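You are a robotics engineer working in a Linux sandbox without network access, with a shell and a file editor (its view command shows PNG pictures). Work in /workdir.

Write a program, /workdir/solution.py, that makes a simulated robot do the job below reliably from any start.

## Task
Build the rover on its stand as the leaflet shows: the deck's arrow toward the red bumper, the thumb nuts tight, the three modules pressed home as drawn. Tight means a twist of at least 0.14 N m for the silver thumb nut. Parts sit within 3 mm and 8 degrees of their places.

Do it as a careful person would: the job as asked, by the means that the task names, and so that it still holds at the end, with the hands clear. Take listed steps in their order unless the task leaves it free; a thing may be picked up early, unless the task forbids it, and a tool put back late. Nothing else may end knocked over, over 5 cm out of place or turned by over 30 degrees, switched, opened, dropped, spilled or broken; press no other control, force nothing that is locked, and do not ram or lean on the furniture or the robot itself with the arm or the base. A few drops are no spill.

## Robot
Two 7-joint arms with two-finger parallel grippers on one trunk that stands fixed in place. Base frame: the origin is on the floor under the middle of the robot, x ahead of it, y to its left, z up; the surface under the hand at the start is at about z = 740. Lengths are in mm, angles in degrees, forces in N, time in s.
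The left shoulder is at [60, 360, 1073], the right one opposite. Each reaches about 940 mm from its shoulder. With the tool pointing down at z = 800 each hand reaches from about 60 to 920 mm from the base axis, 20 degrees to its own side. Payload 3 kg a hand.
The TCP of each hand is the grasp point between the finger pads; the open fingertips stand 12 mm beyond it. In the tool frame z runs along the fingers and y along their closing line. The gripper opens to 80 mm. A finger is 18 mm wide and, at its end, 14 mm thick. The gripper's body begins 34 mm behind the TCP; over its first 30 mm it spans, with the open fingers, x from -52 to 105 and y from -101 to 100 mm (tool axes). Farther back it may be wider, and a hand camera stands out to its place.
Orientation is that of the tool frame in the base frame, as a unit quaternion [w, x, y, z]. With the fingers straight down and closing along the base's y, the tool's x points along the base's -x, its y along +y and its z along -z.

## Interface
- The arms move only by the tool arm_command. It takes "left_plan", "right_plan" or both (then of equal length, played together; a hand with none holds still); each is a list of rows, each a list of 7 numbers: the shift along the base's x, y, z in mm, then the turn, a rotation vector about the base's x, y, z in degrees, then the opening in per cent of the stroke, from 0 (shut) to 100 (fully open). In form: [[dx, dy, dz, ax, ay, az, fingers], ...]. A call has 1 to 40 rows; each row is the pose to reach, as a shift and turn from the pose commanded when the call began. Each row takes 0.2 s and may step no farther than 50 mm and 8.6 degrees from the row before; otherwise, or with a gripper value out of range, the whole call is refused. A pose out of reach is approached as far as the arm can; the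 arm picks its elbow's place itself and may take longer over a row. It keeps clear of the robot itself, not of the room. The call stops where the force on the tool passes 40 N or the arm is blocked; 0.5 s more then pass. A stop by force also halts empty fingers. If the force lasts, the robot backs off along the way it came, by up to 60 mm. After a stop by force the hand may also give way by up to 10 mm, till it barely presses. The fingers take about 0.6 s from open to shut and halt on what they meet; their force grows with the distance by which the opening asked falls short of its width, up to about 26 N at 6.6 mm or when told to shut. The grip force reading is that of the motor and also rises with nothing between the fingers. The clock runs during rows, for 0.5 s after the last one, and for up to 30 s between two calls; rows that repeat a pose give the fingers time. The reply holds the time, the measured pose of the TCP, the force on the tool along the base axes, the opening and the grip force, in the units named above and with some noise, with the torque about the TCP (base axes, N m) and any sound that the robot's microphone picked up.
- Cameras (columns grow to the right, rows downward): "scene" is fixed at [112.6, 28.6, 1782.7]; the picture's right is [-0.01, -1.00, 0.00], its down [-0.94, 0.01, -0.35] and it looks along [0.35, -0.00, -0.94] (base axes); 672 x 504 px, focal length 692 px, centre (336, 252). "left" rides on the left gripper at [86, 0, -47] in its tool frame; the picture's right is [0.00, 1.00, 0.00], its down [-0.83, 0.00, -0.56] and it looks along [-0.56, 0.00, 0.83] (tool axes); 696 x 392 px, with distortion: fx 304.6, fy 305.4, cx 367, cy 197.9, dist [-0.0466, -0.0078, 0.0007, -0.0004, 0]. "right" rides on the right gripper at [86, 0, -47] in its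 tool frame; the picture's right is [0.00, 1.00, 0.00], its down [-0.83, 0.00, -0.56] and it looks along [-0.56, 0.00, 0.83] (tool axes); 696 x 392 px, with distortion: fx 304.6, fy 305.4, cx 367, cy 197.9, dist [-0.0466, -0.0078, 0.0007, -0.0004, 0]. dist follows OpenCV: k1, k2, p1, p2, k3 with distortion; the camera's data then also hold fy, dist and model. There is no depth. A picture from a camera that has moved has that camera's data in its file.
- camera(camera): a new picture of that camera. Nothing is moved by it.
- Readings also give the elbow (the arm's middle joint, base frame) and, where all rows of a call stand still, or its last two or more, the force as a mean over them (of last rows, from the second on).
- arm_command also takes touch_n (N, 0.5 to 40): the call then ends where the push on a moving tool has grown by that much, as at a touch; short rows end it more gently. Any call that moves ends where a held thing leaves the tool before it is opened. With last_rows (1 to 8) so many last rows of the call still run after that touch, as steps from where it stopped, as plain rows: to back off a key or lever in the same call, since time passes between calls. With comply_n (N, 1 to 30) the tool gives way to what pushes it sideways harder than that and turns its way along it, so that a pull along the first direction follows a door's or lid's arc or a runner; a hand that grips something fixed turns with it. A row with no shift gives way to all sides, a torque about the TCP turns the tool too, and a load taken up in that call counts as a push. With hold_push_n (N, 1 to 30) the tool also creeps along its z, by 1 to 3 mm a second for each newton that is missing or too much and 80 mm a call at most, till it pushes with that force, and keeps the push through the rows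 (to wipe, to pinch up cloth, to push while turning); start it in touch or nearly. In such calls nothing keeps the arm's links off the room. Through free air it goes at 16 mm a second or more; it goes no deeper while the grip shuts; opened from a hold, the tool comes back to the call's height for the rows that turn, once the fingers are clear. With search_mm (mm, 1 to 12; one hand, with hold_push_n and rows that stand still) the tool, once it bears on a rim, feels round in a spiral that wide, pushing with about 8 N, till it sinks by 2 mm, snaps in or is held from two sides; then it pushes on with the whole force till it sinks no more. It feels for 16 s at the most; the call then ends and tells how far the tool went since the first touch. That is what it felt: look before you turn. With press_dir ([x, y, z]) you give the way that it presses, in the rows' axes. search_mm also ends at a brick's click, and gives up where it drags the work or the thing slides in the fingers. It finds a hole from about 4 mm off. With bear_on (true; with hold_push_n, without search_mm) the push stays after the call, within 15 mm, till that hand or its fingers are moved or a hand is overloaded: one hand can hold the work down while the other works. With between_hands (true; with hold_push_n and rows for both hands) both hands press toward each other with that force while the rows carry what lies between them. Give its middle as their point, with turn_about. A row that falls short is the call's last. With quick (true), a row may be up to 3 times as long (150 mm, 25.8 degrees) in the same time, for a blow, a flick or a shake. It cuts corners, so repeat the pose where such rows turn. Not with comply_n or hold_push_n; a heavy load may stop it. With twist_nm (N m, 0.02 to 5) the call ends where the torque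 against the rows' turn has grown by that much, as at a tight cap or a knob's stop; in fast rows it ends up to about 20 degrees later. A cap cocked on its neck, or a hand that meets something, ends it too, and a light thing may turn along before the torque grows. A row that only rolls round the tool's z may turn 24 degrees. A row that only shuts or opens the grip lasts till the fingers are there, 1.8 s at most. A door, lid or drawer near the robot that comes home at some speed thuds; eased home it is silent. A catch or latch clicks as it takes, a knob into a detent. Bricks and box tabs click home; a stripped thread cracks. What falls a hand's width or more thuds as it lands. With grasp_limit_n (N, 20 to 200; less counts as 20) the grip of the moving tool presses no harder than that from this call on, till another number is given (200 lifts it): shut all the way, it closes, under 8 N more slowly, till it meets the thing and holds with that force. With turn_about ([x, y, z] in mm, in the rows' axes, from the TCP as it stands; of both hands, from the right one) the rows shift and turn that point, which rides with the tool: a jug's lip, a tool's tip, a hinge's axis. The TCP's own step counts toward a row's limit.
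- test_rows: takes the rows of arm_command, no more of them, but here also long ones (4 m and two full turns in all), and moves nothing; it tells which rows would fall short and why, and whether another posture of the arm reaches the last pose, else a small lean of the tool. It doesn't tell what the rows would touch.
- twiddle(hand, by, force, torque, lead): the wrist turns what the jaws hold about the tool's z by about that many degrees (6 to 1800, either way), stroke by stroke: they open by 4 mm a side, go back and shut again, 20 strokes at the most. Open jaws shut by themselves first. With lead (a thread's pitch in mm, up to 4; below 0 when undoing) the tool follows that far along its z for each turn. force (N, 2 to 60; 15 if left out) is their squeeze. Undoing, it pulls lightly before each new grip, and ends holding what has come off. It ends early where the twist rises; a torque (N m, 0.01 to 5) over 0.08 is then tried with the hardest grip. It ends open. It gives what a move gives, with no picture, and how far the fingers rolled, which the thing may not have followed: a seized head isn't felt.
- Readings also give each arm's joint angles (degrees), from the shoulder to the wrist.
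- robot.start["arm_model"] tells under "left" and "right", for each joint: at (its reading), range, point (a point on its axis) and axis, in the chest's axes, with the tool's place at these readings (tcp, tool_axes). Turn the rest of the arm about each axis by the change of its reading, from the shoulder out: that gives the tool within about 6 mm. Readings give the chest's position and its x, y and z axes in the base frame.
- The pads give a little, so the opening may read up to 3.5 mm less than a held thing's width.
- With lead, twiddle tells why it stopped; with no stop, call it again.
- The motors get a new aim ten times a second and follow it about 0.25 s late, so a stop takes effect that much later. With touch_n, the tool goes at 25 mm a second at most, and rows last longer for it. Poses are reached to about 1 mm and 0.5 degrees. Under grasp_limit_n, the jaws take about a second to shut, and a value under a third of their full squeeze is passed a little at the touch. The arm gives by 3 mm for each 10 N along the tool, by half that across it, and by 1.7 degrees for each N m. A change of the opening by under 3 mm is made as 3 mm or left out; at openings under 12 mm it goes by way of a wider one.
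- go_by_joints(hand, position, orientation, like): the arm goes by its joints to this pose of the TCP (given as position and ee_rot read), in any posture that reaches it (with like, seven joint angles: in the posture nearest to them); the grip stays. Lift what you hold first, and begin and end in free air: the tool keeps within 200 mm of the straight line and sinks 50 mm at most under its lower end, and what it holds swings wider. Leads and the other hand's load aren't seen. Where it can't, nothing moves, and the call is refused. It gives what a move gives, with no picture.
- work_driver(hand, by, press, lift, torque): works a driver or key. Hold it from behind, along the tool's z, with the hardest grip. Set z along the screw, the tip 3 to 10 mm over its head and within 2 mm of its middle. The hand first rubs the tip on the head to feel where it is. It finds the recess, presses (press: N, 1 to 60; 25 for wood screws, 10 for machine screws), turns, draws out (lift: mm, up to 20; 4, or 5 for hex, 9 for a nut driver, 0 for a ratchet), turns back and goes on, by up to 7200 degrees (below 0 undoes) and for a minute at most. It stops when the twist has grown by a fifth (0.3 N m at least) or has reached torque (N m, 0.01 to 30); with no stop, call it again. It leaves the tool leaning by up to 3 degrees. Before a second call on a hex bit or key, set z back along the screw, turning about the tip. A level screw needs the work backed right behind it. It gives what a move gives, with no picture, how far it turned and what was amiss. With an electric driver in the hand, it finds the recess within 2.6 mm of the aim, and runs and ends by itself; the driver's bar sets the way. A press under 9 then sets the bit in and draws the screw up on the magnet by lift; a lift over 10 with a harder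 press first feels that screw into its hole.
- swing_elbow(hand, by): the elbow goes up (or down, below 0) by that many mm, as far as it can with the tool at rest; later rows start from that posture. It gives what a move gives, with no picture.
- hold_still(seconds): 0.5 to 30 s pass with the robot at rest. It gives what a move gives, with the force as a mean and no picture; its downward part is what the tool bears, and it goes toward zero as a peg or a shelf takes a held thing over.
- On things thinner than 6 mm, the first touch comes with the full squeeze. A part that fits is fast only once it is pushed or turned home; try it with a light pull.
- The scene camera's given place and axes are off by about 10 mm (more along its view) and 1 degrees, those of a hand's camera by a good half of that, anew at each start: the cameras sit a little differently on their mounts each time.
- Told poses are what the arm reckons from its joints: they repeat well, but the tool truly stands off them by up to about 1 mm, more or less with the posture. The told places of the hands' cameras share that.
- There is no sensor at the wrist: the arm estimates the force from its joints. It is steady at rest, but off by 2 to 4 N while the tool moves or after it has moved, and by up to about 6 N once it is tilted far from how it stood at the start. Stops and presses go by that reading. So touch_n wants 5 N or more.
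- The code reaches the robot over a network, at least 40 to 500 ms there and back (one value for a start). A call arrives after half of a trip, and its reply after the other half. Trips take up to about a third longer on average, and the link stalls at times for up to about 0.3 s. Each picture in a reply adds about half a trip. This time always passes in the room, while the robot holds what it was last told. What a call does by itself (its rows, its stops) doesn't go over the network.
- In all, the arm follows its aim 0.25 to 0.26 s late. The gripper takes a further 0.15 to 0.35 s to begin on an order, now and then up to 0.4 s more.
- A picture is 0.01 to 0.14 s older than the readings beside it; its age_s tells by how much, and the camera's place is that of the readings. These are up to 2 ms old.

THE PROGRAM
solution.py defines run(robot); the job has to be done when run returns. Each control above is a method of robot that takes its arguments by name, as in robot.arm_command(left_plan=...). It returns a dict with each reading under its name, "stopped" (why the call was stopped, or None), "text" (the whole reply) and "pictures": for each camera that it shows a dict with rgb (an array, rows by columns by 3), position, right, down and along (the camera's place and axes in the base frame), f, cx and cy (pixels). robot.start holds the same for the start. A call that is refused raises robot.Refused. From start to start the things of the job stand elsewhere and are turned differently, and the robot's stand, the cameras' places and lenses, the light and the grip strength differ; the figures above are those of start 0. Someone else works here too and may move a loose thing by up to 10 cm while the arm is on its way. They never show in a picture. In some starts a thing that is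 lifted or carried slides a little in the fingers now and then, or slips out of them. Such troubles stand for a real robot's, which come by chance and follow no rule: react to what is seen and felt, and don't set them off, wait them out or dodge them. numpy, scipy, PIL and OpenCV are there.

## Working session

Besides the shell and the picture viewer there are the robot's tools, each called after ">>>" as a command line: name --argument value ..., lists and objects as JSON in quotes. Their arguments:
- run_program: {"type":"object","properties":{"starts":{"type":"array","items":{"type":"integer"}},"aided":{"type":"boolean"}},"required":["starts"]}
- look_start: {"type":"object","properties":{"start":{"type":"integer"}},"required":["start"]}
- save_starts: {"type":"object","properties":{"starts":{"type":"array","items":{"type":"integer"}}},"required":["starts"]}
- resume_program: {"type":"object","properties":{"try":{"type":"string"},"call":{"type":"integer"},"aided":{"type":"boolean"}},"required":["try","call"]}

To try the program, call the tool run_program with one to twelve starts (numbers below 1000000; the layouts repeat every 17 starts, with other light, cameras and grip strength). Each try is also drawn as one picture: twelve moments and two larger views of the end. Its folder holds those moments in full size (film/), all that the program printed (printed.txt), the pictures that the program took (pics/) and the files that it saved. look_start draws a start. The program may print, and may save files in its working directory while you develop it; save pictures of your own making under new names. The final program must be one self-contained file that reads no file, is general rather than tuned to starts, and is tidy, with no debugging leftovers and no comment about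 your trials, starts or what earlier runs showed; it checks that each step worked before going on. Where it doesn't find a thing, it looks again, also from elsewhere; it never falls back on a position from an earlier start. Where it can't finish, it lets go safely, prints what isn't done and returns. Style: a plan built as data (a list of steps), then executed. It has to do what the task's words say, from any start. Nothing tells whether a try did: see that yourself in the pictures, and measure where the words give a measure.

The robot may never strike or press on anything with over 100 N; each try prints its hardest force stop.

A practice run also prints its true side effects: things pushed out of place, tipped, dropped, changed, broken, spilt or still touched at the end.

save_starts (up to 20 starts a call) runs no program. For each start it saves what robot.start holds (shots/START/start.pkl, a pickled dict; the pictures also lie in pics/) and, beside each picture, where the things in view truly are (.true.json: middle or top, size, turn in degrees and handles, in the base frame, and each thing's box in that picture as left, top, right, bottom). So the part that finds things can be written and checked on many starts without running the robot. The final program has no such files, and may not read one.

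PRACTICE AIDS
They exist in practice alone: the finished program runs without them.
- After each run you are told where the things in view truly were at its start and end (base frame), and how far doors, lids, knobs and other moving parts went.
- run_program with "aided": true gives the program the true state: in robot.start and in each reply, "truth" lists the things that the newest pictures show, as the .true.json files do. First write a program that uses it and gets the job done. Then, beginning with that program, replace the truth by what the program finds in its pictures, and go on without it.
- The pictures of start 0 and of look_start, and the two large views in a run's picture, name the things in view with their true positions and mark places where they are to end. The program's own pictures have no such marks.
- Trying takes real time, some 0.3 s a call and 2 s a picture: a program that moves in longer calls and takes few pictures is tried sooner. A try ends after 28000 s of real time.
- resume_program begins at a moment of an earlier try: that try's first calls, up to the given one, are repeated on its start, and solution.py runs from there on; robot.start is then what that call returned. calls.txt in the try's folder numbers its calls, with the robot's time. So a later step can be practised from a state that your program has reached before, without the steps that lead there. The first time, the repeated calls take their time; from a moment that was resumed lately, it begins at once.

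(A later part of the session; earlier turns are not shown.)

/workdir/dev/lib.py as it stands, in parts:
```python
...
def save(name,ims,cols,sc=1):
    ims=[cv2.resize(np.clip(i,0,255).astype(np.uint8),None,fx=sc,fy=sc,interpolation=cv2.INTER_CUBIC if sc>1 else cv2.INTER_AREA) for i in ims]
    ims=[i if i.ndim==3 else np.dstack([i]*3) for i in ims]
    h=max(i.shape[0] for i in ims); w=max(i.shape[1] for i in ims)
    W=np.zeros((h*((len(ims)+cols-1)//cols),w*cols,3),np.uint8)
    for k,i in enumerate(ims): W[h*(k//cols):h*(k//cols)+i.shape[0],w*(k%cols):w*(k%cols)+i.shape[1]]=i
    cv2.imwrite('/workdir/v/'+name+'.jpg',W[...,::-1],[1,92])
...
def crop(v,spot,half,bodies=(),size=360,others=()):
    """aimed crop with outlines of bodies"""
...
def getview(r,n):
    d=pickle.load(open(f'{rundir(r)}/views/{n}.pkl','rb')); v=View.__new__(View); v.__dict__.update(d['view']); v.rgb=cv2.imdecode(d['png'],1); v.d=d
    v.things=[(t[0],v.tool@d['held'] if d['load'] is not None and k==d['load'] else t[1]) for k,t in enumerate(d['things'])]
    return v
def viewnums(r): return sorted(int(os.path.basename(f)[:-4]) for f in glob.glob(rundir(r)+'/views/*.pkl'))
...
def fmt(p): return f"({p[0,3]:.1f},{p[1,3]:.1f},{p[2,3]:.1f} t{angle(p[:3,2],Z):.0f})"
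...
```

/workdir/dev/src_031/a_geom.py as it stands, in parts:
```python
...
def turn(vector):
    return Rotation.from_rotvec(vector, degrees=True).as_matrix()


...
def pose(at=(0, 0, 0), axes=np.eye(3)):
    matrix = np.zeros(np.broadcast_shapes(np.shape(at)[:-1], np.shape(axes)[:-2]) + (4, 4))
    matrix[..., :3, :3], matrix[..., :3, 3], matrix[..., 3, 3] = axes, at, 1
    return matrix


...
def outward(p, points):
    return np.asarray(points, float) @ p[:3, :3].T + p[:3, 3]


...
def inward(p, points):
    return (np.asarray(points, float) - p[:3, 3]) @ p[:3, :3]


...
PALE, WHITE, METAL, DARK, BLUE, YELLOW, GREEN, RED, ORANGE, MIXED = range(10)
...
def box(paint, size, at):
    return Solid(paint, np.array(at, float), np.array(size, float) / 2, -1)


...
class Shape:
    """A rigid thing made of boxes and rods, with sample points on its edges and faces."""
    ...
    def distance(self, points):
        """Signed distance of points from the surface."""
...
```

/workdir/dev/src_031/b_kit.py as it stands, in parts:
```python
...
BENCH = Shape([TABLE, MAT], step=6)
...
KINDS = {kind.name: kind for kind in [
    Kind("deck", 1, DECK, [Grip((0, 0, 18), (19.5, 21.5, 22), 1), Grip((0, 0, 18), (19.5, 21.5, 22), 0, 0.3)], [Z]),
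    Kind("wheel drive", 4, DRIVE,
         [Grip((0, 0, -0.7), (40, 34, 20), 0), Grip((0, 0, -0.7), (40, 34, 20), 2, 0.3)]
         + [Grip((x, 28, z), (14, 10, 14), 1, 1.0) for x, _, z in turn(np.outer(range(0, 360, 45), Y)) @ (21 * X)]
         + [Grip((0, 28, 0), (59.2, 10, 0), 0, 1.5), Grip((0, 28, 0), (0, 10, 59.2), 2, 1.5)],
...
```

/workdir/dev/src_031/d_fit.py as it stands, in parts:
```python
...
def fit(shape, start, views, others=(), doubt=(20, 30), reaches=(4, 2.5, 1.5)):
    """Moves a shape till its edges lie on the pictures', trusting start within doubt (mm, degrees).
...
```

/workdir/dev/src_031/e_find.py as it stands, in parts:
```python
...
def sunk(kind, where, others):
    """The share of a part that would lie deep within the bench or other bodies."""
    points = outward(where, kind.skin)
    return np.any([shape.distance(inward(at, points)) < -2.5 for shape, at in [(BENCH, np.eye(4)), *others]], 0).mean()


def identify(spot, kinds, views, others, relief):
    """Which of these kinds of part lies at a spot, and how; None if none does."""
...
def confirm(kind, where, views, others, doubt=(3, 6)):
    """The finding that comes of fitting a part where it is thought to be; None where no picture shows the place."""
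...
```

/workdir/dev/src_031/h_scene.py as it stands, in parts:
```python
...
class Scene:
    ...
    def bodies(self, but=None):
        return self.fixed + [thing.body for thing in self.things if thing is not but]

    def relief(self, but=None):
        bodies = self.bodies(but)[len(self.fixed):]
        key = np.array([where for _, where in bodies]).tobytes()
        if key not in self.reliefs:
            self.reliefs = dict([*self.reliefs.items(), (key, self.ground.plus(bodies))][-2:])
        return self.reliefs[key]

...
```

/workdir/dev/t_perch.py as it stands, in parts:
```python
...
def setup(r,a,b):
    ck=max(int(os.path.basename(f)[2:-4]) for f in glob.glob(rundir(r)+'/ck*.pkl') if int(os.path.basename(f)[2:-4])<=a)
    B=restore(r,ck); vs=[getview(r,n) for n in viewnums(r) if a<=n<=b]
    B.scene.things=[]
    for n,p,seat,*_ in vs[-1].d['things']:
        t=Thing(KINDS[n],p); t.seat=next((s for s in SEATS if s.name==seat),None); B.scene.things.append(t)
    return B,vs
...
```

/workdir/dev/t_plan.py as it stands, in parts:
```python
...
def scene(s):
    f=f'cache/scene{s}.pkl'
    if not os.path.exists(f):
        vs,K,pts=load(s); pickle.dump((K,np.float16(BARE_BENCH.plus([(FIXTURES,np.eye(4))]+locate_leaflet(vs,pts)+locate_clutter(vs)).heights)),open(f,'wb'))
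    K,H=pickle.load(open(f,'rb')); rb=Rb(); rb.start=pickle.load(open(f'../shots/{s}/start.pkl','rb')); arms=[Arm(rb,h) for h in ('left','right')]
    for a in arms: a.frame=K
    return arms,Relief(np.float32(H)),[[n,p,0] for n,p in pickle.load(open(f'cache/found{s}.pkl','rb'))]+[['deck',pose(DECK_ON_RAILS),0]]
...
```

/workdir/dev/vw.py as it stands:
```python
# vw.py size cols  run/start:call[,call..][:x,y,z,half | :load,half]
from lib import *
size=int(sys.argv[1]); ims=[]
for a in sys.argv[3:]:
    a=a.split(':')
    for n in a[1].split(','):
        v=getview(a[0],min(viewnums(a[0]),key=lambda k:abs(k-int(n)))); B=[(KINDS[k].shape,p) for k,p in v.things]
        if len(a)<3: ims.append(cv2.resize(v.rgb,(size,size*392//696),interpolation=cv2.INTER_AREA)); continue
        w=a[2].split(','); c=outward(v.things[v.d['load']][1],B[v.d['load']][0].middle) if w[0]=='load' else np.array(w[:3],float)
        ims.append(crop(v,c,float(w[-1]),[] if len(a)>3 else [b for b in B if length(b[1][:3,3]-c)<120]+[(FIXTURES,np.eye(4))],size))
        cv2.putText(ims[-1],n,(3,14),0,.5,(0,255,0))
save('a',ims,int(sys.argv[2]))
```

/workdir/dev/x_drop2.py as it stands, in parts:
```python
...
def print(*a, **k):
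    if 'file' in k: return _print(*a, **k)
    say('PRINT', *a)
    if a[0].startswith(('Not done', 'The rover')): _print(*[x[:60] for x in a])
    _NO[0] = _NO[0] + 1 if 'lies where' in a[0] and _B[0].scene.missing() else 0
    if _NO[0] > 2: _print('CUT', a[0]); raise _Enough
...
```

```bash
cd /workdir/dev; cat src/e_find.py
```

```text
# ---------------------------------------------------------------- finding parts

RANDOM = np.random.default_rng(0)
PATCH, MAT_BRIGHTNESS = 96, 115
Patch = namedtuple("Patch", "view camera gains doubled shown")
Finding = namedtuple("Finding", "score share kind pose")


def aimed_patch(view, spot, radius, others):
    """A small picture aimed at a spot: what speaks for each paint, and for edges, beyond what known bodies explain."""
    far, axes = length(spot - view.eye), view.pose[:3, :3] @ turn_onto(Z, inward(view.pose, spot))
    focal, middle = 22 * far / radius, (PATCH - 1) / 2
    steps = (np.arange(PATCH) - middle) / focal
    rays = unit(np.dstack([*np.meshgrid(steps, steps), np.ones((PATCH, PATCH))])) @ axes.T
    uv = view.project(view.eye + far * rays)
    image = sample(blur(view.balanced, max(0.6, 0.5 * view.focal[0] / focal)), uv)
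    depth, behind = (a.reshape(PATCH, PATCH) for a in cast(others, view.eye, rays.reshape(-1, 3)))
    backed, shaded = (np.isfinite(s.cast(view.eye, rays.reshape(-1, 3))[0]).reshape(PATCH, PATCH)
                      for s in (BENCH, SHADE))
    backed &= ~shaded | np.isfinite(depth)
    shown = view.shows(uv) & (depth > far - 0.3 * radius)
    maps = paints(image)
    gains = (maps - np.where(backed, np.take_along_axis(maps, behind[None], 0), 0.8)) * shown
    power, direction = slopes(image)
    known = cv2.morphologyEx(np.uint8(behind + np.isfinite(depth)), cv2.MORPH_GRADIENT, np.ones((3, 3))) > 0
    doubled = direction / (power + 3 * np.sqrt(power) + 2) * shown * np.where(known, 0.3, 1)
    camera = np.array([[focal, 0, middle], [0, focal, middle], Z]) @ inverse(pose(view.eye, axes))[:3]
    return Patch(view, camera, gains, doubled,
                 shown[PATCH // 2 - 12:PATCH // 2 + 12, PATCH // 2 - 12:PATCH // 2 + 12].mean())


def score_poses(kind, poses, patches, sigma):
    """How well the pictures speak for a part in each of these poses."""
    edges, tangents, faces, colours, drawn, telling = kind.sketches
    total = np.zeros(len(poses))
    for patch in patches:
        sight = np.einsum("nji,nj->ni", poses[:, :3, :3], patch.view.eye - poses[:, :3, 3]) - kind.shape.middle
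        k = np.argmax(sight @ SIGHTS.T, 1)
        camera = np.float32(patch.camera @ poses)
        e, f = (camera[..., :3] @ points[k] + camera[..., 3:] for points in (edges, faces))
        t = camera[..., :3] @ tangents[k]
        e, f = e[:, :2] / e[:, 2:], f[:, :2] / f[:, 2:]
        u, v = (t[:, :2] - e * t[:, 2:]).swapaxes(0, 1)
        met = nearest(blur(patch.doubled.real, sigma) + 1j * blur(patch.doubled.imag, sigma), e.swapaxes(1, 2))
        total += drawn[k] * np.mean((met.real * (v * v - u * u) - 2 * met.imag * u * v) / (u * u + v * v + 1e-6), 1)
        gains = np.array([blur(gain, sigma) for gain in patch.gains])
        total += telling[k] * nearest(gains, f.swapaxes(1, 2), colours[k]).mean(1)
    return total / (sum(patch.shown for patch in patches) + 0.1)


def best_views(views, spot, radius, others, count):
    """Near views of a spot that little hides, from directions as different as may be."""
    worth = []
    for view in views:
        probes = spot + 0.6 * radius * directions(14)
        bare = cast(others, view.eye, unit(probes - view.eye))[0] > length(spot - view.eye) - 0.3 * radius
        worth.append(ramp(np.mean(bare & view.shows(view.project(probes))), 0.3, 1) / length(spot - view.eye) ** 2)
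    worth, sights, chosen = np.array(worth), np.array([view.eye - spot for view in views]), []
    while len(chosen) < count and worth.max() > 0:
        chosen.append(worth.argmax())
        worth *= ramp(angle(sights, sights[chosen[-1]]), 1, 45)
    return [brightened(views[k], spot, radius, others) for k in chosen]


def brightened(view, spot, radius, others):
    """The view, made brighter as far as the surroundings of a spot lie in shade."""
    around = spot + np.concatenate([far * radius * turn(np.array(ROUND)) @ X for far in (1.2, 1.6)])
    if spot[2] < PLATE_TOP:
        around[:, 2] = BARE_BENCH.at(around)
        around = around[(around[:, 2] > -1) & np.isinf(cast(others, view.eye, unit(around - view.eye))[0])]
    uv, view = view.project(around), copy.copy(view)
    if view.shows(uv).sum() > 10:
        level = np.percentile(sample(view.balanced, uv[None, view.shows(uv)]).max(-1), 60)
        view.gain = view.gain * np.float32(np.clip(MAT_BRIGHTNESS / level, 1, 2.5))
    return view


def unlike(kind, a, b):
    """How far poses b are from pose a, in mm and degrees, where the part's symmetry is granted."""
    if not kind.round:
        turned = np.min([apart(a @ alike, b)[1] for alike in kind.alike], 0)
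    else:
        turned = np.min([angle(s * a[:3, 2], b[..., :3, 2]) for s in np.unique(np.rint(kind.alike[:, 2, 2]))], 0)
    return length(b[..., :3, 3] - a[:3, 3]), turned


def likest(kind, a, b):
    """Of the poses that look like b, the one that is nearest to a."""
    if kind.round:
        axis = max((s * b[:3, 2] for s in np.rint(kind.alike[:, 2, 2])), key=a[:3, 2].dot)
        return pose(b[:3, 3], turn_onto(a[:3, 2], axis) @ a[:3, :3])
    return min(b @ kind.alike, key=lambda other: apart(a, other)[1])


def shaken(kind, poses, mm, degrees):
    """Poses shifted, and turned about the part's middle, by chance."""
    six = RANDOM.normal(size=(len(poses), 6)) * np.repeat([mm, degrees], 3) * RANDOM.uniform(0.2, 1.2, (len(poses), 1))
    return poses @ pose(kind.shape.middle) @ pose(six[:, :3], turn(six[:, 3:])) @ pose(-kind.shape.middle)


def resting_poses(kind, spot, spread, relief, count=5000):
    """Poses in which a part may lie near a spot."""
    upright = np.array([turn_onto(rest, Z) for rest in kind.rests])
    tilts = RANDOM.normal(size=(count, 3)) * RANDOM.choice([0, 0, 12, 30], (count, 1))
    chosen = (len(upright) * RANDOM.random(count) ** 1.7).astype(int)
    axes = turn(RANDOM.uniform(0, 360, (count, 1)) * Z) @ turn(tilts) @ upright[chosen]
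    poses = pose(spot + RANDOM.normal(size=(count, 3)) * spread - axes @ kind.shape.middle, axes)
    corners = carried(poses, kind.corners)
    ground = np.where(RANDOM.random((count, 1)) < 0.5, relief.at(corners), BARE_BENCH.at(corners))
    return moved(poses, (np.maximum(ground, 0) - corners[..., 2]).max(1)[:, None] * Z)


def search(kind, spot, guesses, views, others):
    """The pose of a part near a spot that the pictures speak most for."""
    radius = kind.shape.radius
    views = best_views(views, spot, min(radius, 40), others, 4)
    patches = [aimed_patch(view, spot, radius, others) for view in views]

    def leaders(poses, sigma, count):
        scores, kept = score_poses(kind, poses, patches, sigma), []
        poses = poses[np.argsort(-scores)[:20 * count]]
        while len(poses) and len(kept) < count:
            kept.append(poses[0])
            mm, degrees = unlike(kind, poses[0], poses)
            poses = poses[(mm > 0.25 * radius) | (degrees > 25)]
        return np.array(kept)

    def climb(poses, sigma, sizes):
        for size in sizes:
            brood = shaken(kind, np.repeat(poses, 50, 0), size * radius, 90 * size)
            brood[::50] = poses
            scores = score_poses(kind, brood, patches, sigma).reshape(-1, 50)
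            poses = brood[50 * np.arange(len(poses)) + scores.argmax(1)]
        return poses

    poses = leaders(climb(leaders(guesses, 1.8, 20), 1.2, (0.12, 0.09, 0.06)), 1, 4)
    if score_poses(kind, poses, patches, 0.6).max() < 0.3:
        return Finding(0, 0, kind, poses[0])
    over = (pose(kind.shape.middle) @ pose(axes=turn([180 * X, 180 * Y, 180 * Z, 90 * Z, -90 * Z]))
            @ pose(-kind.shape.middle))
    poses = leaders(climb(np.concatenate([poses, poses[0] @ over]), 0.7, (0.08, 0.06, 0.04, 0.03, 0.02)), 0.6, 3)
    fits = [fit(kind.shape, start, views, others, (2, 5), (2.5, 1.5)) for start in poses]
    scores = score_poses(kind, np.array([where for where, _ in fits]), patches, 0.6)
    return max((Finding(score, share, kind, where) for score, (where, share) in zip(scores, fits)),
               key=lambda finding: finding.score + 0.5 * finding.share)


def sunk(kind, where, others):
    """The share of a part that would lie deep within the bench or other bodies."""
    points = outward(where, kind.skin)
    return np.any([shape.distance(inward(at, points)) < -2.5 for shape, at in [(BENCH, np.eye(4)), *others]], 0).mean()


def identify(spot, kinds, views, others, relief):
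    """Which of these kinds of part lies at a spot, and how; None if none does."""
    patches = [aimed_patch(view, spot, 14, others) for view in best_views(views, spot, 14, others, 3)]
    if not patches:
        return None
    present = np.mean([np.maximum(patch.gains, 0).mean((1, 2)) for patch in patches], 0)
    findings = []
    for kind in kinds:
        tints = np.intersect1d(kind.shape.paint, (BLUE, YELLOW, GREEN, RED, ORANGE))
        if len(tints) and present[tints].sum() < 0.02:
            continue
        findings.append(search(kind, spot, resting_poses(kind, spot, 3 + 0.2 * kind.shape.radius, relief),
                               views, others))
        for _ in range(2):
            if findings[-1].score > 0.6 and findings[-1].share < 0.68 and not kind.round:
                middle = outward(findings[-1].pose, kind.shape.middle)
                findings.append(search(kind, middle, resting_poses(kind, middle, 2.5, relief), views, others))
        if findings[-1].score > 1 and findings[-1].share > 0.68 and not kind.round:
            break
    findings = [finding for finding in findings if sunk(finding.kind, finding.pose, others) < 0.15]
    best = max(filter(credible, findings), key=merit, default=None)
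    return best if best and max(finding.score for finding in findings) < best.score + 0.4 else None


def confirm(kind, where, views, others, doubt=(3, 6)):
    """The finding that comes of fitting a part where it is thought to be; None where no picture shows the place."""
    spot, radius = outward(where, kind.shape.middle), kind.shape.radius
    views = best_views(views, spot, min(radius, 30), others, 4)
    if not views:
        return None
    where, share = fit(kind.shape, where, views, others, doubt, (5, 2.5, 1.5))
    patches = [aimed_patch(view, spot, radius, others) for view in views]
    return Finding(score_poses(kind, where[None], patches, 0.6)[0], share, kind, where)


def fit_held(kind, held, view, others):
    """How a part sits in the fingers; as one picture tells little of depth, a shift or tilt needs good evidence."""
    slides = (0, 2, -2, 4, -4, 6, 8)
    fits = [fit(kind.shape, moved(held, far * Z), [view], others, (0.2, 0.5, 1, 0.4, 0.6, 0.4), (5, 3, 2))
            for far in slides]
    firm, share = fits[np.argmax([share - 0.03 * (abs(at - held)[2, 3] + bool(far))
                                  for far, (at, share) in zip(slides, fits)])]
    free, better = fit(kind.shape, firm, [view], others, (3, 0.5, 3, 3, 10, 0.5), (16, 11, 7, 4, 3, 2))
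    deeper = abs(length(free[:3, 3] - view.eye) - length(firm[:3, 3] - view.eye))
    doubt = 0.07 + 0.045 * min(deeper, 4) + kind.round * min(0.03 + 0.015 * apart(firm, free)[1], 0.15)
    return free if better > share + doubt else firm


def merit(finding):
    return finding.share + 0.3 * finding.score


def plausible(finding):
    """Whether a finding is good enough where just that part is expected."""
    return finding.score > 0.1 and finding.share > 0.5


def credible(finding):
    """Whether a finding is good enough by itself."""
    pale, plain_to_see = finding.kind.shape.paint[0] <= METAL, finding.score > 0.7 and not finding.kind.round
    least = 0.34 - 0.12 * ramp(finding.share, 0.72, 0.82) if pale else 0.62
    return finding.score > least and finding.share > (0.5 if plain_to_see else 0.62)


class Relief:
    """The workplace in cells of a millimetre, and the tool poses that have come to grief in it.

    Its layers hold the top of each cell, and the floor and the negative ceiling of the space under an overhang.
    """

    ORIGIN, SIZE = np.array([-600, -250]), (1300, 620)

    def __init__(self, layers=None, shunned=()):
        self.layers = layers or [np.full(self.SIZE[::-1], -200, np.float32)] * 3
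        self.shunned = shunned

    def at(self, points, layer=0):
        return nearest(self.layers[layer], points[..., :2] - self.ORIGIN)

    @cached_property
    def wider(self):
        """The relief with everything in it widened, by each of several margins."""
        reliefs, layers, reached = {}, self.layers, 0
        for margin in (1, 2, 4, 6, 10, 15):
            layers, reached = [grow(layer, margin - reached) for layer in layers[:3 if margin < 6 else 1]], margin
            reliefs[margin] = Relief(layers)
        return reliefs

    def plus(self, bodies):
        tops, floors, ceilings = (layer.copy() for layer in self.layers)
        for shape, where in bodies:
            corners = outward(where, list(itertools.product(*zip(shape.low, shape.high))))[:, :2] - self.ORIGIN
            (left, near), (right, far) = np.clip([corners.min(0), corners.max(0) + 2], 0, self.SIZE).astype(int)
            rows, cols = (grid.ravel() for grid in np.mgrid[near:far, left:right])
            for k in range(0, len(rows), 20000):
                cells, hits = (rows[k:k + 20000], cols[k:k + 20000]), []
                for eye in np.r_[corners.mean(0) + self.ORIGIN, 0] + np.outer((1e6, -1e6), Z):
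                    rays = unit(np.c_[np.transpose(cells[::-1]) + self.ORIGIN, 0 * cells[0]] - eye)
                    hits.append(eye[2] + rays[:, 2] * cast([(shape, where)], eye, rays)[0])
                top, bottom = hits
                aloft = bottom > floors[cells] + 12
                tops[cells] = np.maximum(tops[cells], top)
                floors[cells] = np.maximum(floors[cells], np.where(aloft & (top > MAT_TOP + 1), -np.inf, top))
                ceilings[cells] = np.maximum(ceilings[cells], np.where(top > floors[cells] + 1, 3 - bottom, -np.inf))
        return Relief([tops, floors, ceilings], self.shunned)


BARE_BENCH = Relief().plus([(BENCH, np.eye(4))])


def plainest(grid, odd):
    """The points of a grid at which the oddness has a peak, the highest first."""
    peaks = (odd == ndimage.maximum_filter(odd, (7, 7, 9))) & (odd > 0.4)
    return list(grid[peaks][np.argsort(-odd[peaks])])


def odd_spots(views, bodies, centre, radius):
    """Places, the plainest first, where the pictures agree on something that the known bodies don't explain."""
    low, high = TABLE.centre - TABLE.half + (30, 3, 0), TABLE.centre + TABLE.half - (40, 230, 0)
    low, high = np.maximum(low, centre - radius), np.minimum(high, centre + radius)
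    if (high - low)[:2].min() < 10:
        return []
    grid = np.stack(np.meshgrid(np.arange(low[0], high[0], 4), np.arange(low[1], high[1], 4), (5, 13, 22, 32)), -1)
    ground = BARE_BENCH.plus(bodies).at(grid)
    grid[..., 2] += np.where(ndimage.minimum_filter(ground, (7, 7, 1)) > 20,
                             np.minimum(ground, 80), BARE_BENCH.at(grid))
    votes, weights = 0, 0.3
    for view in views:
        uv = view.project(grid)
        weight = (view.shows(uv) * (1 - nearest(view.cover(bodies, 5), uv))
                  * np.minimum(250 / length(grid - view.eye), 1.1) ** 4)
        votes, weights = votes + weight * nearest(view.busy, uv / 2), weights + weight
    odd = ndimage.gaussian_filter(votes / weights, (1.2, 1.2, 0))
    return plainest(grid, odd + 0.5 * ndimage.gaussian_filter(odd, (3, 3, 0)))


def foreign_looks(view, points, bodies):
    """For points over known bodies: whether a view shows them, and how much paints and edges there don't belong."""
    uv, image, lines = view.project(points), blur(view.balanced, 0.7), np.zeros(view.rgb.shape[:2], np.uint8)
    for shape, where in bodies:
        edges = outward(where, shape.edges[0][outline(shape, where, view.eye, bodies)[0]])
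        cols, rows = np.clip(np.rint(view.project(edges)), 0, view.size - 1).astype(int).T
        lines[rows, cols] = 1
    other_edges = blur(ramp(np.sqrt(slopes(image)[0]), 3, 10) * (1 - grow(lines, 3)), 2)
    depth, behind = cast(bodies, view.eye, unit(points - view.eye))
    return (view.shows(uv) & (depth > length(points - view.eye)),
            np.isin(behind, (PALE, ORANGE)) * nearest(other_edges, uv) + 1 - nearest(paints(image), uv, behind))


def perched_spots(views, bodies):
    """Like odd_spots, but on top of the chassis, of the deck and of what stands on them."""
    grid = np.stack(np.meshgrid(np.arange(-130.0, 370, 3), np.arange(-66, 70, 3), (6, 13, 24)), -1)
    ground = ndimage.minimum_filter(BARE_BENCH.plus(bodies).at(grid), (3, 3, 1))
    grid[..., 2] += ground
    points, votes, weights, odd = grid[ground > 20], 0, 0.3, np.zeros(ground.shape)
    for view in views:
        shown, foreign = foreign_looks(view, points, bodies)
        weight = shown * np.minimum(250 / length(points - view.eye), 1.1) ** 4
        votes, weights = votes + weight * foreign, weights + weight
    odd[ground > 20] = votes / weights
    return plainest(grid, ndimage.gaussian_filter(odd, (1.3, 1.3, 0)))


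def locate_leaflet(views, points):
    """The slanted board behind the mat: its plane from the points seen on it, its ends from their brightness."""
    points = points[(points[:, 1] > 130) & (points[:, 2] > 8) & (abs(points[:, 0]) < 450)]
    most, board = 12, None
    for yaw, slope in itertools.product(range(-20, 21), range(35, 76, 5)):
        axes = turn(yaw * Z) @ turn(slope * X)
        local = points @ axes
        level = np.median(local[:, 2]) if len(points) else 0
        flat = local[abs(local[:, 2] - level) < 2.5]
        if len(flat) > most:
            middle = np.percentile(flat[:, 0], (2, 98)).mean(), 160 - level / np.tan(np.radians(slope)), level
            most, board = len(flat), pose(axes @ middle, axes)
    if board is None:
        return []
    strip = outward(board, np.dstack(np.meshgrid(np.arange(-300, 300), np.arange(-150, -70, 2), 0)))
    total, count = 0, 1e-3
    for view in views:
        uv = view.project(strip)
        total, count = total + view.shows(uv) * sample(view.balanced, uv).mean(2), count + view.shows(uv)
    rise = np.gradient(ndimage.gaussian_filter1d((total / count).mean(0), 1.5))
    return [(LEAFLET,
             board @ pose((np.argmax(rise[:-LEAFLET_WIDTH] - rise[LEAFLET_WIDTH:]) + LEAFLET_WIDTH / 2 - 300) * X))]


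def locate_clutter(views):
    """Large coloured things that lie on the table beside the mat."""
    cell = 10
    low, high = TABLE.centre - TABLE.half, TABLE.centre + TABLE.half
    grid = np.dstack(np.meshgrid(np.arange(low[0], high[0], cell), np.arange(low[1], 400, cell), 15.0))
    votes, count = 0, 0.1
    for view in views:
        uv = view.project(grid)
        colours = sample(view.balanced, uv)
        votes, count = votes + view.shows(uv) * (colours.min(2) < 0.55 * colours.max(2)), count + view.shows(uv)
    labels, _ = ndimage.label((votes / count > 0.6) & (BARE_BENCH.at(grid) < 1))
    large = (labels > 0) & (np.bincount(labels.ravel())[labels] > 120)
    strips = [grid[run][:, 0] for run in ndimage.find_objects(ndimage.label(large, [(0, 1, 0)] * 3)[0])]
    solids = [box(MIXED, (2 * cell, cell * (len(strip) + 1), 50), strip.mean(0)) for strip in strips]
    return [(Shape(solids, step=20), np.eye(4))] if solids else []
```

```bash
cd /workdir/dev; ls t_perch*.py; cat t_perch.py | head -60; cat src/h_scene.py
```

```text
t_perch.py
t_perch2.py
t_perch3.py
t_perch4.py
from lib import *
import lib
CASES=[('27/242',344,365,'wheel drive',(31,2,67)),('27/244',556,577,'spacer',(-45,10,48)),('27/249',570,591,'spacer',(218,14,29)),('27/254',875,896,'spacer',(54,27,54))]
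def setup(r,a,b):
    ck=max(int(os.path.basename(f)[2:-4]) for f in glob.glob(rundir(r)+'/ck*.pkl') if int(os.path.basename(f)[2:-4])<=a)
    B=restore(r,ck); vs=[getview(r,n) for n in viewnums(r) if a<=n<=b]
    B.scene.things=[]
    for n,p,seat,*_ in vs[-1].d['things']:
        t=Thing(KINDS[n],p); t.seat=next((s for s in SEATS if s.name==seat),None); B.scene.things.append(t)
    return B,vs
def perched_spots(views, bodies, dbg=False):
    grid = np.stack(np.meshgrid(np.arange(-130., 370, 3), np.arange(-66, 70, 3), (6, 13, 24)), -1)
    ground = ndimage.minimum_filter(BARE_BENCH.plus(bodies).at(grid), (3, 3, 1))
    grid[..., 2] += ground
    points, votes, weights = grid[ground > 20], 0, 0.3
    for view in views:
        uv, lines = view.project(points), np.zeros(view.rgb.shape[:2], np.uint8)
        for shape, where in bodies:
            edges = outward(where, shape.edges[0][outline(shape, where, view.eye, bodies)[0]])
            cols, rows = np.clip(np.rint(view.project(edges)), 0, view.size - 1).astype(int).T
            lines[rows, cols] = 1
        image = blur(view.balanced, 0.7)
        extra = blur(ramp(np.sqrt(slopes(image)[0]), 3, 10) * (1 - grow(lines, 3)), 2)
        depth, behind = cast(bodies, view.eye, unit(points - view.eye))
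        weight = view.shows(uv) * (depth > length(points - view.eye)) * np.minimum(250 / length(points - view.eye), 1.1) ** 4
        votes = votes + weight * (np.isin(behind, PLAIN) * nearest(extra, uv) + 1 - nearest(paints(image), uv, behind))
        weights = weights + weight
    odd = np.zeros(ground.shape)
    odd[ground > 20] = votes / weights
    odd = ndimage.gaussian_filter(odd, (1.3, 1.3, 0))
    peaks = (odd == ndimage.maximum_filter(odd, (7, 7, 9))) & (odd > 0.15)
    return list(grid[peaks][np.argsort(-odd[peaks])]), -np.sort(-odd[peaks]), odd
PLAIN=(PALE,ORANGE)
if __name__=='__main__':
    ims=[]
    for r,a,b,k,p in CASES:
        B,vs=setup(r,a,b); t0=time.time(); bodies=B.scene.bodies()
        S,o,odd=perched_spots(vs[-5:],bodies); d=length(np.array(S)-p)
        print(r,f'{time.time()-t0:.1f}s',len(S),'rank',d.argmin(),d.min().round(),o[:10]); ims.append(odd.max(2)[::-1]*400)
        t0=time.time(); f=identify(S[d.argmin()],[KINDS[k]],vs[-5:],bodies,B.scene.relief()); print('  ',f and (round(f.score,2),round(f.share,2),fmt(f.pose)),f'{time.time()-t0:.1f}s')
    save('a',ims,2,4)


# ---------------------------------------------------------------- what lies where

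class Thing:
    """One part: where and how well it was last seen, how often it was set aside, its seat, and if it is fast there."""

    def __init__(self, kind, where, sure=1.0):
        self.kind, self.pose, self.sure = kind, where, sure
        self.stopovers, self.seat, self.fast = 0, None, False

    @property
    def body(self):
        return self.kind.shape, self.pose

    @property
    def spot(self):
        return outward(self.pose, self.kind.shape.middle)

    def lies_on(self, other):
        plumb_line = self.spot - np.outer(range(0, 30, 2), Z)
        return other is not self and other.kind.shape.distance(inward(other.pose, plumb_line)).min() < 0


class Scene:
    """The fixed bodies on the table, the parts that have been found, and leads: where to look for the others."""

    def __init__(self, surroundings=()):
        self.things, self.leads, self.once_lost, self.shunned = [], [], [], []
        self.surround(surroundings)

    def surround(self, surroundings):
        self.fixed, self.reliefs = [(FIXTURES, np.eye(4)), (RAILS, np.eye(4)), *surroundings], {}
        self.ground = Relief(BARE_BENCH.layers, self.shunned).plus(self.fixed)

    def leave_behind(self, shift):
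        """Shifts all that isn't on the work board, as the frame goes along with the board."""
        self.surround([(shape, shift @ where) for shape, where in self.fixed[2:]])
        for thing in self.things:
            if BARE_BENCH.at(thing.spot) < 1:
                thing.pose = shift @ thing.pose

    def bodies(self, but=None):
        return self.fixed + [thing.body for thing in self.things if thing is not but]

    def relief(self, but=None):
        bodies = self.bodies(but)[len(self.fixed):]
        key = np.array([where for _, where in bodies]).tobytes()
        if key not in self.reliefs:
            self.reliefs = dict([*self.reliefs.items(), (key, self.ground.plus(bodies))][-2:])
        return self.reliefs[key]

    def loose(self, kind):
        return [thing for thing in self.things if thing.kind is kind and thing.seat is None]

    def seated(self, seat):
        return next((thing for thing in self.things if thing.seat is seat), None)

    def missing(self):
        return [kind for kind in KINDS.values() if sum(thing.kind is kind for thing in self.things) < kind.count]

    def neighbours(self, thing):
        """The loose parts next to one, the nearest first, that haven't been set aside often."""
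        gaps = {other: other.kind.shape.distance(inward(other.pose, outward(thing.pose, thing.kind.skin))).min()
                for other in self.things if other is not thing and other.seat is None and other.stopovers < 3}
        return [other for other in sorted(gaps, key=gaps.get) if gaps[other] < 35]

    def obstacles(self, seat):
        """The loose parts that lie on the rover, on a part for a seat, or where that part is to be."""
        return [thing for thing in self.things if thing.seat is None and (
            np.all(abs(thing.spot - (0, 0, PLATE_TOP + 100)) < (125, 60, 100))
            or any(map(thing.lies_on, self.loose(seat.kind)))
            or seat.kind.shape.distance(inward(seat.pose, outward(thing.pose, thing.kind.skin))).min() < 3)]

    def lose(self, thing):
        self.things.remove(thing)
        self.once_lost.append(thing)
        self.leads.insert(0, (thing.spot, 130))

    def regain(self, views):
        """Takes back the missing parts that these pictures show, however faintly, where they were lost."""
        for thing in self.once_lost:
            if thing.kind in self.missing() and thing not in self.things and self.distance(thing.spot) > 9:
                finding = confirm(thing.kind, thing.pose, views, self.bodies())
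                if finding and plausible(finding):
                    thing.pose, thing.sure = finding.pose, merit(finding)
                    self.things.append(thing)

    def distance(self, spot):
        """How far a spot is from the nearest known part."""
        return min([thing.kind.shape.distance(inward(thing.pose, [spot]))[0] for thing in self.things], default=np.inf)

    def explain(self, spots, views, any_kind=False):
        """Looks for parts at spots; where a kind then has one too many, its least sure goes. Gives the spots left."""
        for spot in list(spots):
            if self.missing() and self.distance(spot) > 9:
                kinds = [kind for kind in KINDS.values() if kind in self.missing() or any_kind and self.loose(kind)]
                finding = identify(spot, kinds, views, self.bodies(), self.relief())
                if finding:
                    surplus = finding.kind not in self.missing()
                    self.things.append(Thing(finding.kind, finding.pose, merit(finding)))
                    if surplus:
                        weakest = min(self.loose(finding.kind), key=lambda thing: thing.sure)
                        self.things.remove(weakest)
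                        spots = [weakest.spot] + spots
        return [spot for spot in spots if self.distance(spot) > 9]

    def explain_tops(self, views):
        """Looks for the missing parts on top of the chassis and the deck."""
        for spot in perched_spots(views, self.bodies())[:8]:
            finding = self.missing() and identify(spot, self.missing(), views, self.bodies(), self.relief())
            if finding:
                thing = Thing(finding.kind, finding.pose, merit(finding))
                if length(thing.spot - spot) < thing.kind.shape.radius + 5 and thing.spot[2] > spot[2] - 20:
                    self.things.append(thing)

    def update(self, views, centre=0 * X, radius=1000):
        """Checks the loose parts round a place against new pictures, and looks there for those that are missing."""
        for thing in [thing for thing in self.things if thing.seat is None and length(thing.spot - centre) < radius]:
            finding = confirm(thing.kind, thing.pose, views, self.bodies(thing))
            if finding and credible(finding):
                thing.pose, thing.sure = finding.pose, merit(finding)
            elif finding:
                self.things.remove(thing)
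                self.leads.append((thing.spot, 40))
        spots = self.explain(odd_spots(views, self.bodies(), centre, radius)[:50], views)
        spots = self.explain(self.explain(spots[:5], views, any_kind=True), views)
        self.regain(views)
        self.leads = [(spot, 40) for spot in spots[:3]] + self.leads if self.missing() else []
```

```bash
cd /workdir/dev; cat > t_flip.py <<'EOF'
from t_perch import setup
from lib import *
K=KINDS['range sensor']
B,vs=setup('31/269',1784,1789)
t=[t for t in B.scene.things if t.kind is K][0]
others=B.scene.bodies(t); relief=B.scene.relief(t)
def deepest(where):
    p=outward(where,K.skin)
    return round(float(BENCH.distance(p).min()),1), round(float(sunk(K,where,others)),2)
for name,(a,b) in dict(near=(1784,1789),sweep=(1700,1782)).items():
    vs=[getview('31/269',n) for n in viewnums('31/269') if a<=n<=b]
    print(name,len(vs))
    for lab,p in (('as found',t.pose),('flipped',t.pose@pose(axes=turn(180*X)))):
        f=confirm(K,p,vs,others); print('  ',lab,round(f.score,2),round(f.share,2),fmt(f.pose),deepest(f.pose))
    for k in range(6):
        f=identify(t.spot+(0,0,8),[K],vs,others,relief); print('   id',f and (round(f.score,2),round(f.share,2),fmt(f.pose),deepest(f.pose)))
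EOF
python t_flip.py; grep -n "def at_rest" -A22 src/*.py; grep -n "def toppled" -B16 -A22 src/*.py
```

```text
near 2
   as found 0.35 0.63 (4.6,-145.2,18.1 t5) (-4.0, 0.01)
   flipped 0.43 0.55 (4.6,-145.2,18.3 t175) (-1.3, 0.0)
   id None
   id None
   id None
   id None
   id None
   id None
sweep 23
   as found -0.33 0.13 (4.8,-144.5,17.5 t5) (-4.0, 0.03)
   flipped -0.76 0.12 (4.9,-144.5,17.6 t174) (-2.6, 0.01)
   id None
   id None
   id None
   id None
   id None
   id None
src/g_plan.py:198:def at_rest(finding, views, others, relief):
src/g_plan.py-199-    """A part that seems to lie about on a steady side lies just so, unless the pictures speak against it."""
src/g_plan.py-200-    kind, seen = finding.kind, finding.pose
src/g_plan.py-201-    resting = min((toppled(kind, seen, support) for support in (BARE_BENCH, relief)), key=lambda at: apart(at, seen)[0])
src/g_plan.py-202-    mm, degrees = apart(resting, seen)
src/g_plan.py-203-    level = mm < 5 and degrees < 14 and confirm(kind, resting, views, others, (10, 10, 0.5, 0.001, 0.001, 3))
src/g_plan.py-204-    return level if level and (kind.round and degrees < 7 or level.share > finding.share - 0.08) else finding
src/g_plan.py-205-
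src/g_plan.py-206-
src/g_plan.py-207-def free_places(kind, relief):
src/g_plan.py-208-    """Level places on the mat or the blocks where a part can be set down: those with the most room round them."""
src/g_plan.py-209-    mat = [(x, y, MAT_TOP) for x in range(-340, 341, 10) for y in range(-175, 40, 10) if y < -125 or abs(x) > 210]
src/g_plan.py-210-    places = np.array(mat + [(x, y, MAT_TOP + 22) for x, y in BLOCKS if kind.shape.radius < 32], float)
src/g_plan.py-211-    level = relief.at(places[:, None] + 12 * DISC).min(1) > places[:, 2] - 1
src/g_plan.py-212-    level &= BARE_BENCH.at(places[:, None] + 0.8 * (kind.shape.radius + 8) * DISC).min(1) > MAT_TOP - 1
src/g_plan.py-213-    for room in (45, 30, 20, 10, 0, -6):
src/g_plan.py-214-        free = level & (relief.wider[6].at(places[:, None] + (kind.shape.radius + room) * DISC).max(1)
src/g_plan.py-215-                        < places[:, 2] + 1)
src/g_plan.py-216-        if free.sum() > 15:
src/g_plan.py-217-            break
src/g_plan.py-218-    return places[free]
src/g_plan.py-219-
src/g_plan.py-220-
src/g_plan.py-175-
src/g_plan.py-176-
src/g_plan.py-177-def lowered(kind, where, relief):
src/g_plan.py-178-    """A part's pose once it has come straight down onto what is under it."""
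src/g_plan.py-179-    return moved(where, -headroom(relief, outward(where, kind.skin)) * Z)
src/g_plan.py-180-
src/g_plan.py-181-
src/g_plan.py-182-def tipping_angle(kind, rest):
src/g_plan.py-183-    """How far an evenly built part can be tipped from a rest and still falls back onto it; 0 for other parts."""
src/g_plan.py-184-    degrees = np.arange(0, 90, 3)
src/g_plan.py-185-    ups = turn(np.array(ROUND))[:, None] @ turn(np.outer(degrees, X)) @ Z @ turn_onto(Z, rest).T
src/g_plan.py-186-    heights = np.max(ups @ (kind.shape.middle - kind.skin).T, -1)
src/g_plan.py-187-    rising = heights.max(1) > heights[:, 0] + 0.5
src/g_plan.py-188-    return degrees[heights[rising].argmax(1)].min() if len(kind.alike) > 1 else 0
src/g_plan.py-189-
src/g_plan.py-190-
src/g_plan.py:191:def toppled(kind, where, relief):
src/g_plan.py-192-    """A part's pose once it has come down onto the nearest of its steady sides."""
src/g_plan.py-193-    ups = np.concatenate(kind.steady_rests @ (where @ kind.alike)[:, :3, :3].swapaxes(1, 2))
src/g_plan.py-194-    axes = turn_onto(ups[ups[:, 2].argmax()], Z) @ where[:3, :3]
src/g_plan.py-195-    return lowered(kind, pose(outward(where, kind.shape.middle) - axes @ kind.shape.middle, axes), relief)
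src/g_plan.py-196-
src/g_plan.py-197-
src/g_plan.py-198-def at_rest(finding, views, others, relief):
src/g_plan.py-199-    """A part that seems to lie about on a steady side lies just so, unless the pictures speak against it."""
src/g_plan.py-200-    kind, seen = finding.kind, finding.pose
src/g_plan.py-201-    resting = min((toppled(kind, seen, support) for support in (BARE_BENCH, relief)), key=lambda at: apart(at, seen)[0])
src/g_plan.py-202-    mm, degrees = apart(resting, seen)
src/g_plan.py-203-    level = mm < 5 and degrees < 14 and confirm(kind, resting, views, others, (10, 10, 0.5, 0.001, 0.001, 3))
src/g_plan.py-204-    return level if level and (kind.round and degrees < 7 or level.share > finding.share - 0.08) else finding
src/g_plan.py-205-
src/g_plan.py-206-
src/g_plan.py-207-def free_places(kind, relief):
src/g_plan.py-208-    """Level places on the mat or the blocks where a part can be set down: those with the most room round them."""
src/g_plan.py-209-    mat = [(x, y, MAT_TOP) for x in range(-340, 341, 10) for y in range(-175, 40, 10) if y < -125 or abs(x) > 210]
src/g_plan.py-210-    places = np.array(mat + [(x, y, MAT_TOP + 22) for x, y in BLOCKS if kind.shape.radius < 32], float)
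src/g_plan.py-211-    level = relief.at(places[:, None] + 12 * DISC).min(1) > places[:, 2] - 1
src/g_plan.py-212-    level &= BARE_BENCH.at(places[:, None] + 0.8 * (kind.shape.radius + 8) * DISC).min(1) > MAT_TOP - 1
src/g_plan.py-213-    for room in (45, 30, 20, 10, 0, -6):
```

```bash
cd /workdir/dev; python vw.py 330 3 31/269:1785,1789:5,-145,20,45 31/269:1802:load,45
```

```text
(no output)
```

View /workdir/v/a.jpg

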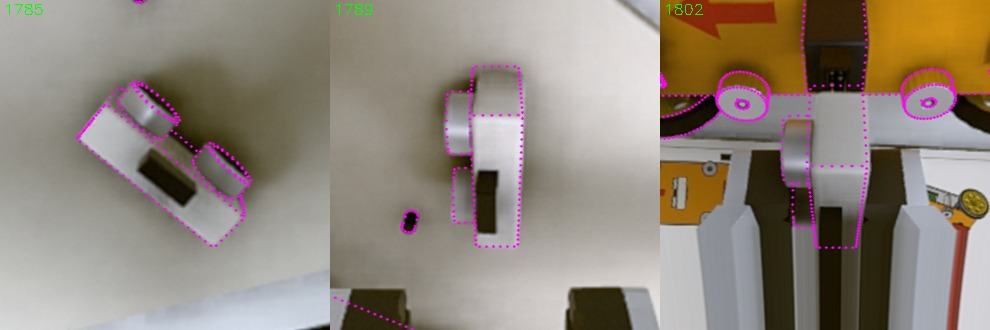

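```bash
cd /workdir/dev; cat vw.py; grep -n "^def " lib.py; cat src/d_fit.py
```

```text
# vw.py size cols  run/start:call[,call..][:x,y,z,half | :load,half]
from lib import *
size=int(sys.argv[1]); ims=[]
for a in sys.argv[3:]:
    a=a.split(':')
    for n in a[1].split(','):
        v=getview(a[0],min(viewnums(a[0]),key=lambda k:abs(k-int(n)))); B=[(KINDS[k].shape,p) for k,p in v.things]
        if len(a)<3: ims.append(cv2.resize(v.rgb,(size,size*392//696),interpolation=cv2.INTER_AREA)); continue
        w=a[2].split(','); c=outward(v.things[v.d['load']][1],B[v.d['load']][0].middle) if w[0]=='load' else np.array(w[:3],float)
        ims.append(crop(v,c,float(w[-1]),[] if len(a)>3 else [b for b in B if length(b[1][:3,3]-c)<120]+[(FIXTURES,np.eye(4))],size))
        cv2.putText(ims[-1],n,(3,14),0,.5,(0,255,0))
save('a',ims,int(sys.argv[2]))
5:def survey_file(s): return glob.glob(f'/workdir/runs/00[78]_start{s or 17}/survey.pkl')[0]
6:def save(name,ims,cols,sc=1):
15:def true_kit(s): return pose(np.array([x['centre'] for x in TRUTH[s%17] if x['name']=='rover deck'][0])+(-20,255,-41),turn(-90*Z))
16:def load(s):
19:def crop(v,spot,half,bodies=(),size=360,others=()):
29:def load4():
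37:def rundir(r): return glob.glob(f'/workdir/runs/*{r.split("/")[0]}_start{r.split("/")[1]}')[0]
38:def getview(r,n):
42:def viewnums(r): return sorted(int(os.path.basename(f)[:-4]) for f in glob.glob(rundir(r)+'/views/*.pkl'))
46:def restore(r,n):
55:def fmt(p): return f"({p[0,3]:.1f},{p[1,3]:.1f},{p[2,3]:.1f} t{angle(p[:3,2],Z):.0f})"
56:def ftr(tr): return tr and f"{tr.arm.side} c{tr.cost:.1f} w{tr.width:.0f} op{tr.pick.opening:.0f}/{tr.put.opening:.0f} {angle(tr.pick.tool[:3,2],-Z):.0f}/{angle(tr.put.tool[:3,2],-Z):.0f} -> {fmt(tr.put.tool@tr.held)}"


# ---------------------------------------------------------------- fitting shapes to pictures

Match = namedtuple("Match", "view points pixels normals weights")


def match_edges(shape, where, view, others, reach):
    """Pairs a shape's edges with the picture's, up to reach pixels to either side."""
    shown = view.shows(view.project(outward(where, shape.edges[0])))
    index, across, sides = outline(shape, where, view.eye, others, shown)
    if len(index) < 6:
        return None
    points = outward(where, shape.edges[0][index])
    uv = view.project(points)
    along = unit(view.project(points + 0.1 * np.cross(unit(points - view.eye), across)) - uv)
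    normals = along[:, ::-1] * (-1, 1)
    normals *= np.sign(np.sum(normals * (view.project(points + 0.1 * across) - uv), 1))[:, None]
    offsets, image = np.arange(-reach - 1.5, reach + 1.6, 0.5), view.balanced
    profile = sum(sample(image, (uv + shift * along)[:, None] + offsets[:, None] * normals[:, None], cv2.INTER_CUBIC)
                  for shift in (-1, 0, 1)) / 3
    rise = (profile[:, 3:] + profile[:, 2:-1] - profile[:, 1:-2] - profile[:, :-3]) / 2
    offsets = (offsets[3:] + offsets[:-3]) / 2
    expected = unit(COLOURS[sides[:, 1]] - COLOURS[sides[:, 0]])
    rise = np.where(sides.max(1, keepdims=True) > METAL, np.einsum("ndc,nc->nd", rise, expected), length(rise))
    inner = rise[:, 1:-1]
    peaks = inner * (inner >= rise[:, 2:]) * (inner > rise[:, :-2]) * np.exp(-0.85 * (offsets[1:-1] / reach) ** 2)
    rows, best = np.arange(len(uv)), peaks.argmax(1) + 1
    before, top, after = (rise[rows, best + k] for k in (-1, 0, 1))
    shifts = offsets[best] + np.clip(0.25 * (before - after) / np.minimum(before - 2 * top + after, -1e-6), -0.5, 0.5)
    return Match(view, shape.edges[0][index], uv + shifts[:, None] * normals, normals,
                 ramp(top, 4, 24) * (peaks.max(1) > 0))


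def edge_misses(matches, where):
    return np.concatenate([np.sum((m.view.project(outward(where, m.points)) - m.pixels) * m.normals, 1)
                           for m in matches])


def fit(shape, start, views, others=(), doubt=(20, 30), reaches=(4, 2.5, 1.5)):
    """Moves a shape till its edges lie on the pictures', trusting start within doubt (mm, degrees).

    Gives the pose and the share of the edges that were found.
    """
    six, share = np.zeros(6), 0.0
    trust = np.diag(2 / np.repeat(doubt, 6 // len(doubt)) ** 2)
    for reach in reaches:
        matches = [m for view in views if (m := match_edges(shape, stepped(start, six), view, others, reach))]
        if not matches:
            return start, 0.0
        strengths = np.concatenate([m.weights for m in matches])
        misses = edge_misses(matches, stepped(start, six))
        rates = np.array([edge_misses(matches, stepped(start, six + 0.01 * e)) - misses for e in np.eye(6)]) / 0.01
        for scale in np.array([1, 0.6, 0.4, 0.3, 0.3]) * reach:
            weighted = rates * strengths / (1 + (misses / scale) ** 2) ** 2
            change = -np.linalg.solve(weighted @ rates.T + trust, weighted @ misses + trust @ six)
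            six, misses = six + change, misses + change @ rates
        share = np.mean(np.sqrt(strengths) * (abs(misses) < 1))
    return stepped(start, six), share
```

```bash
cd /workdir/dev; cat > t_flip2.py <<'EOF'
from t_perch import setup
from lib import *
K=KINDS['range sensor']
B,vs=setup('31/269',1784,1789)
t=[t for t in B.scene.things if t.kind is K][0]
others=B.scene.bodies(t)
f=confirm(K,t.pose@pose(axes=turn(180*X)),vs,others)
ims=[crop(v,f.pose[:3,3],32,[(K.shape,f.pose)],400) for v in vs]
for size in [(5.5,14.6,8),(5.5,17,8),(5.5,12,8),(5.5,14.6,10)]:
    P=Shape([box(DARK,size,(0,0,-11-size[2]/2))],step=1)
    w,s=fit(P,f.pose,vs,others,(3,3,3,.001,.001,.001),(5,3,2,1.5))
    print(size,inward(f.pose,w[:3,3]).round(1),round(s,2))
save('a',ims,2)
EOF
python t_flip2.py
```

```text
(5.5, 14.6, 8) [ 0.6  0.1 -1. ] 0.27
(5.5, 17, 8) [ 0.1 -0.7  0.8] 0.23
(5.5, 12, 8) [-1.4 -0.   0.5] 0.28
(5.5, 14.6, 10) [-1.3  0.2  0.9] 0.28
```

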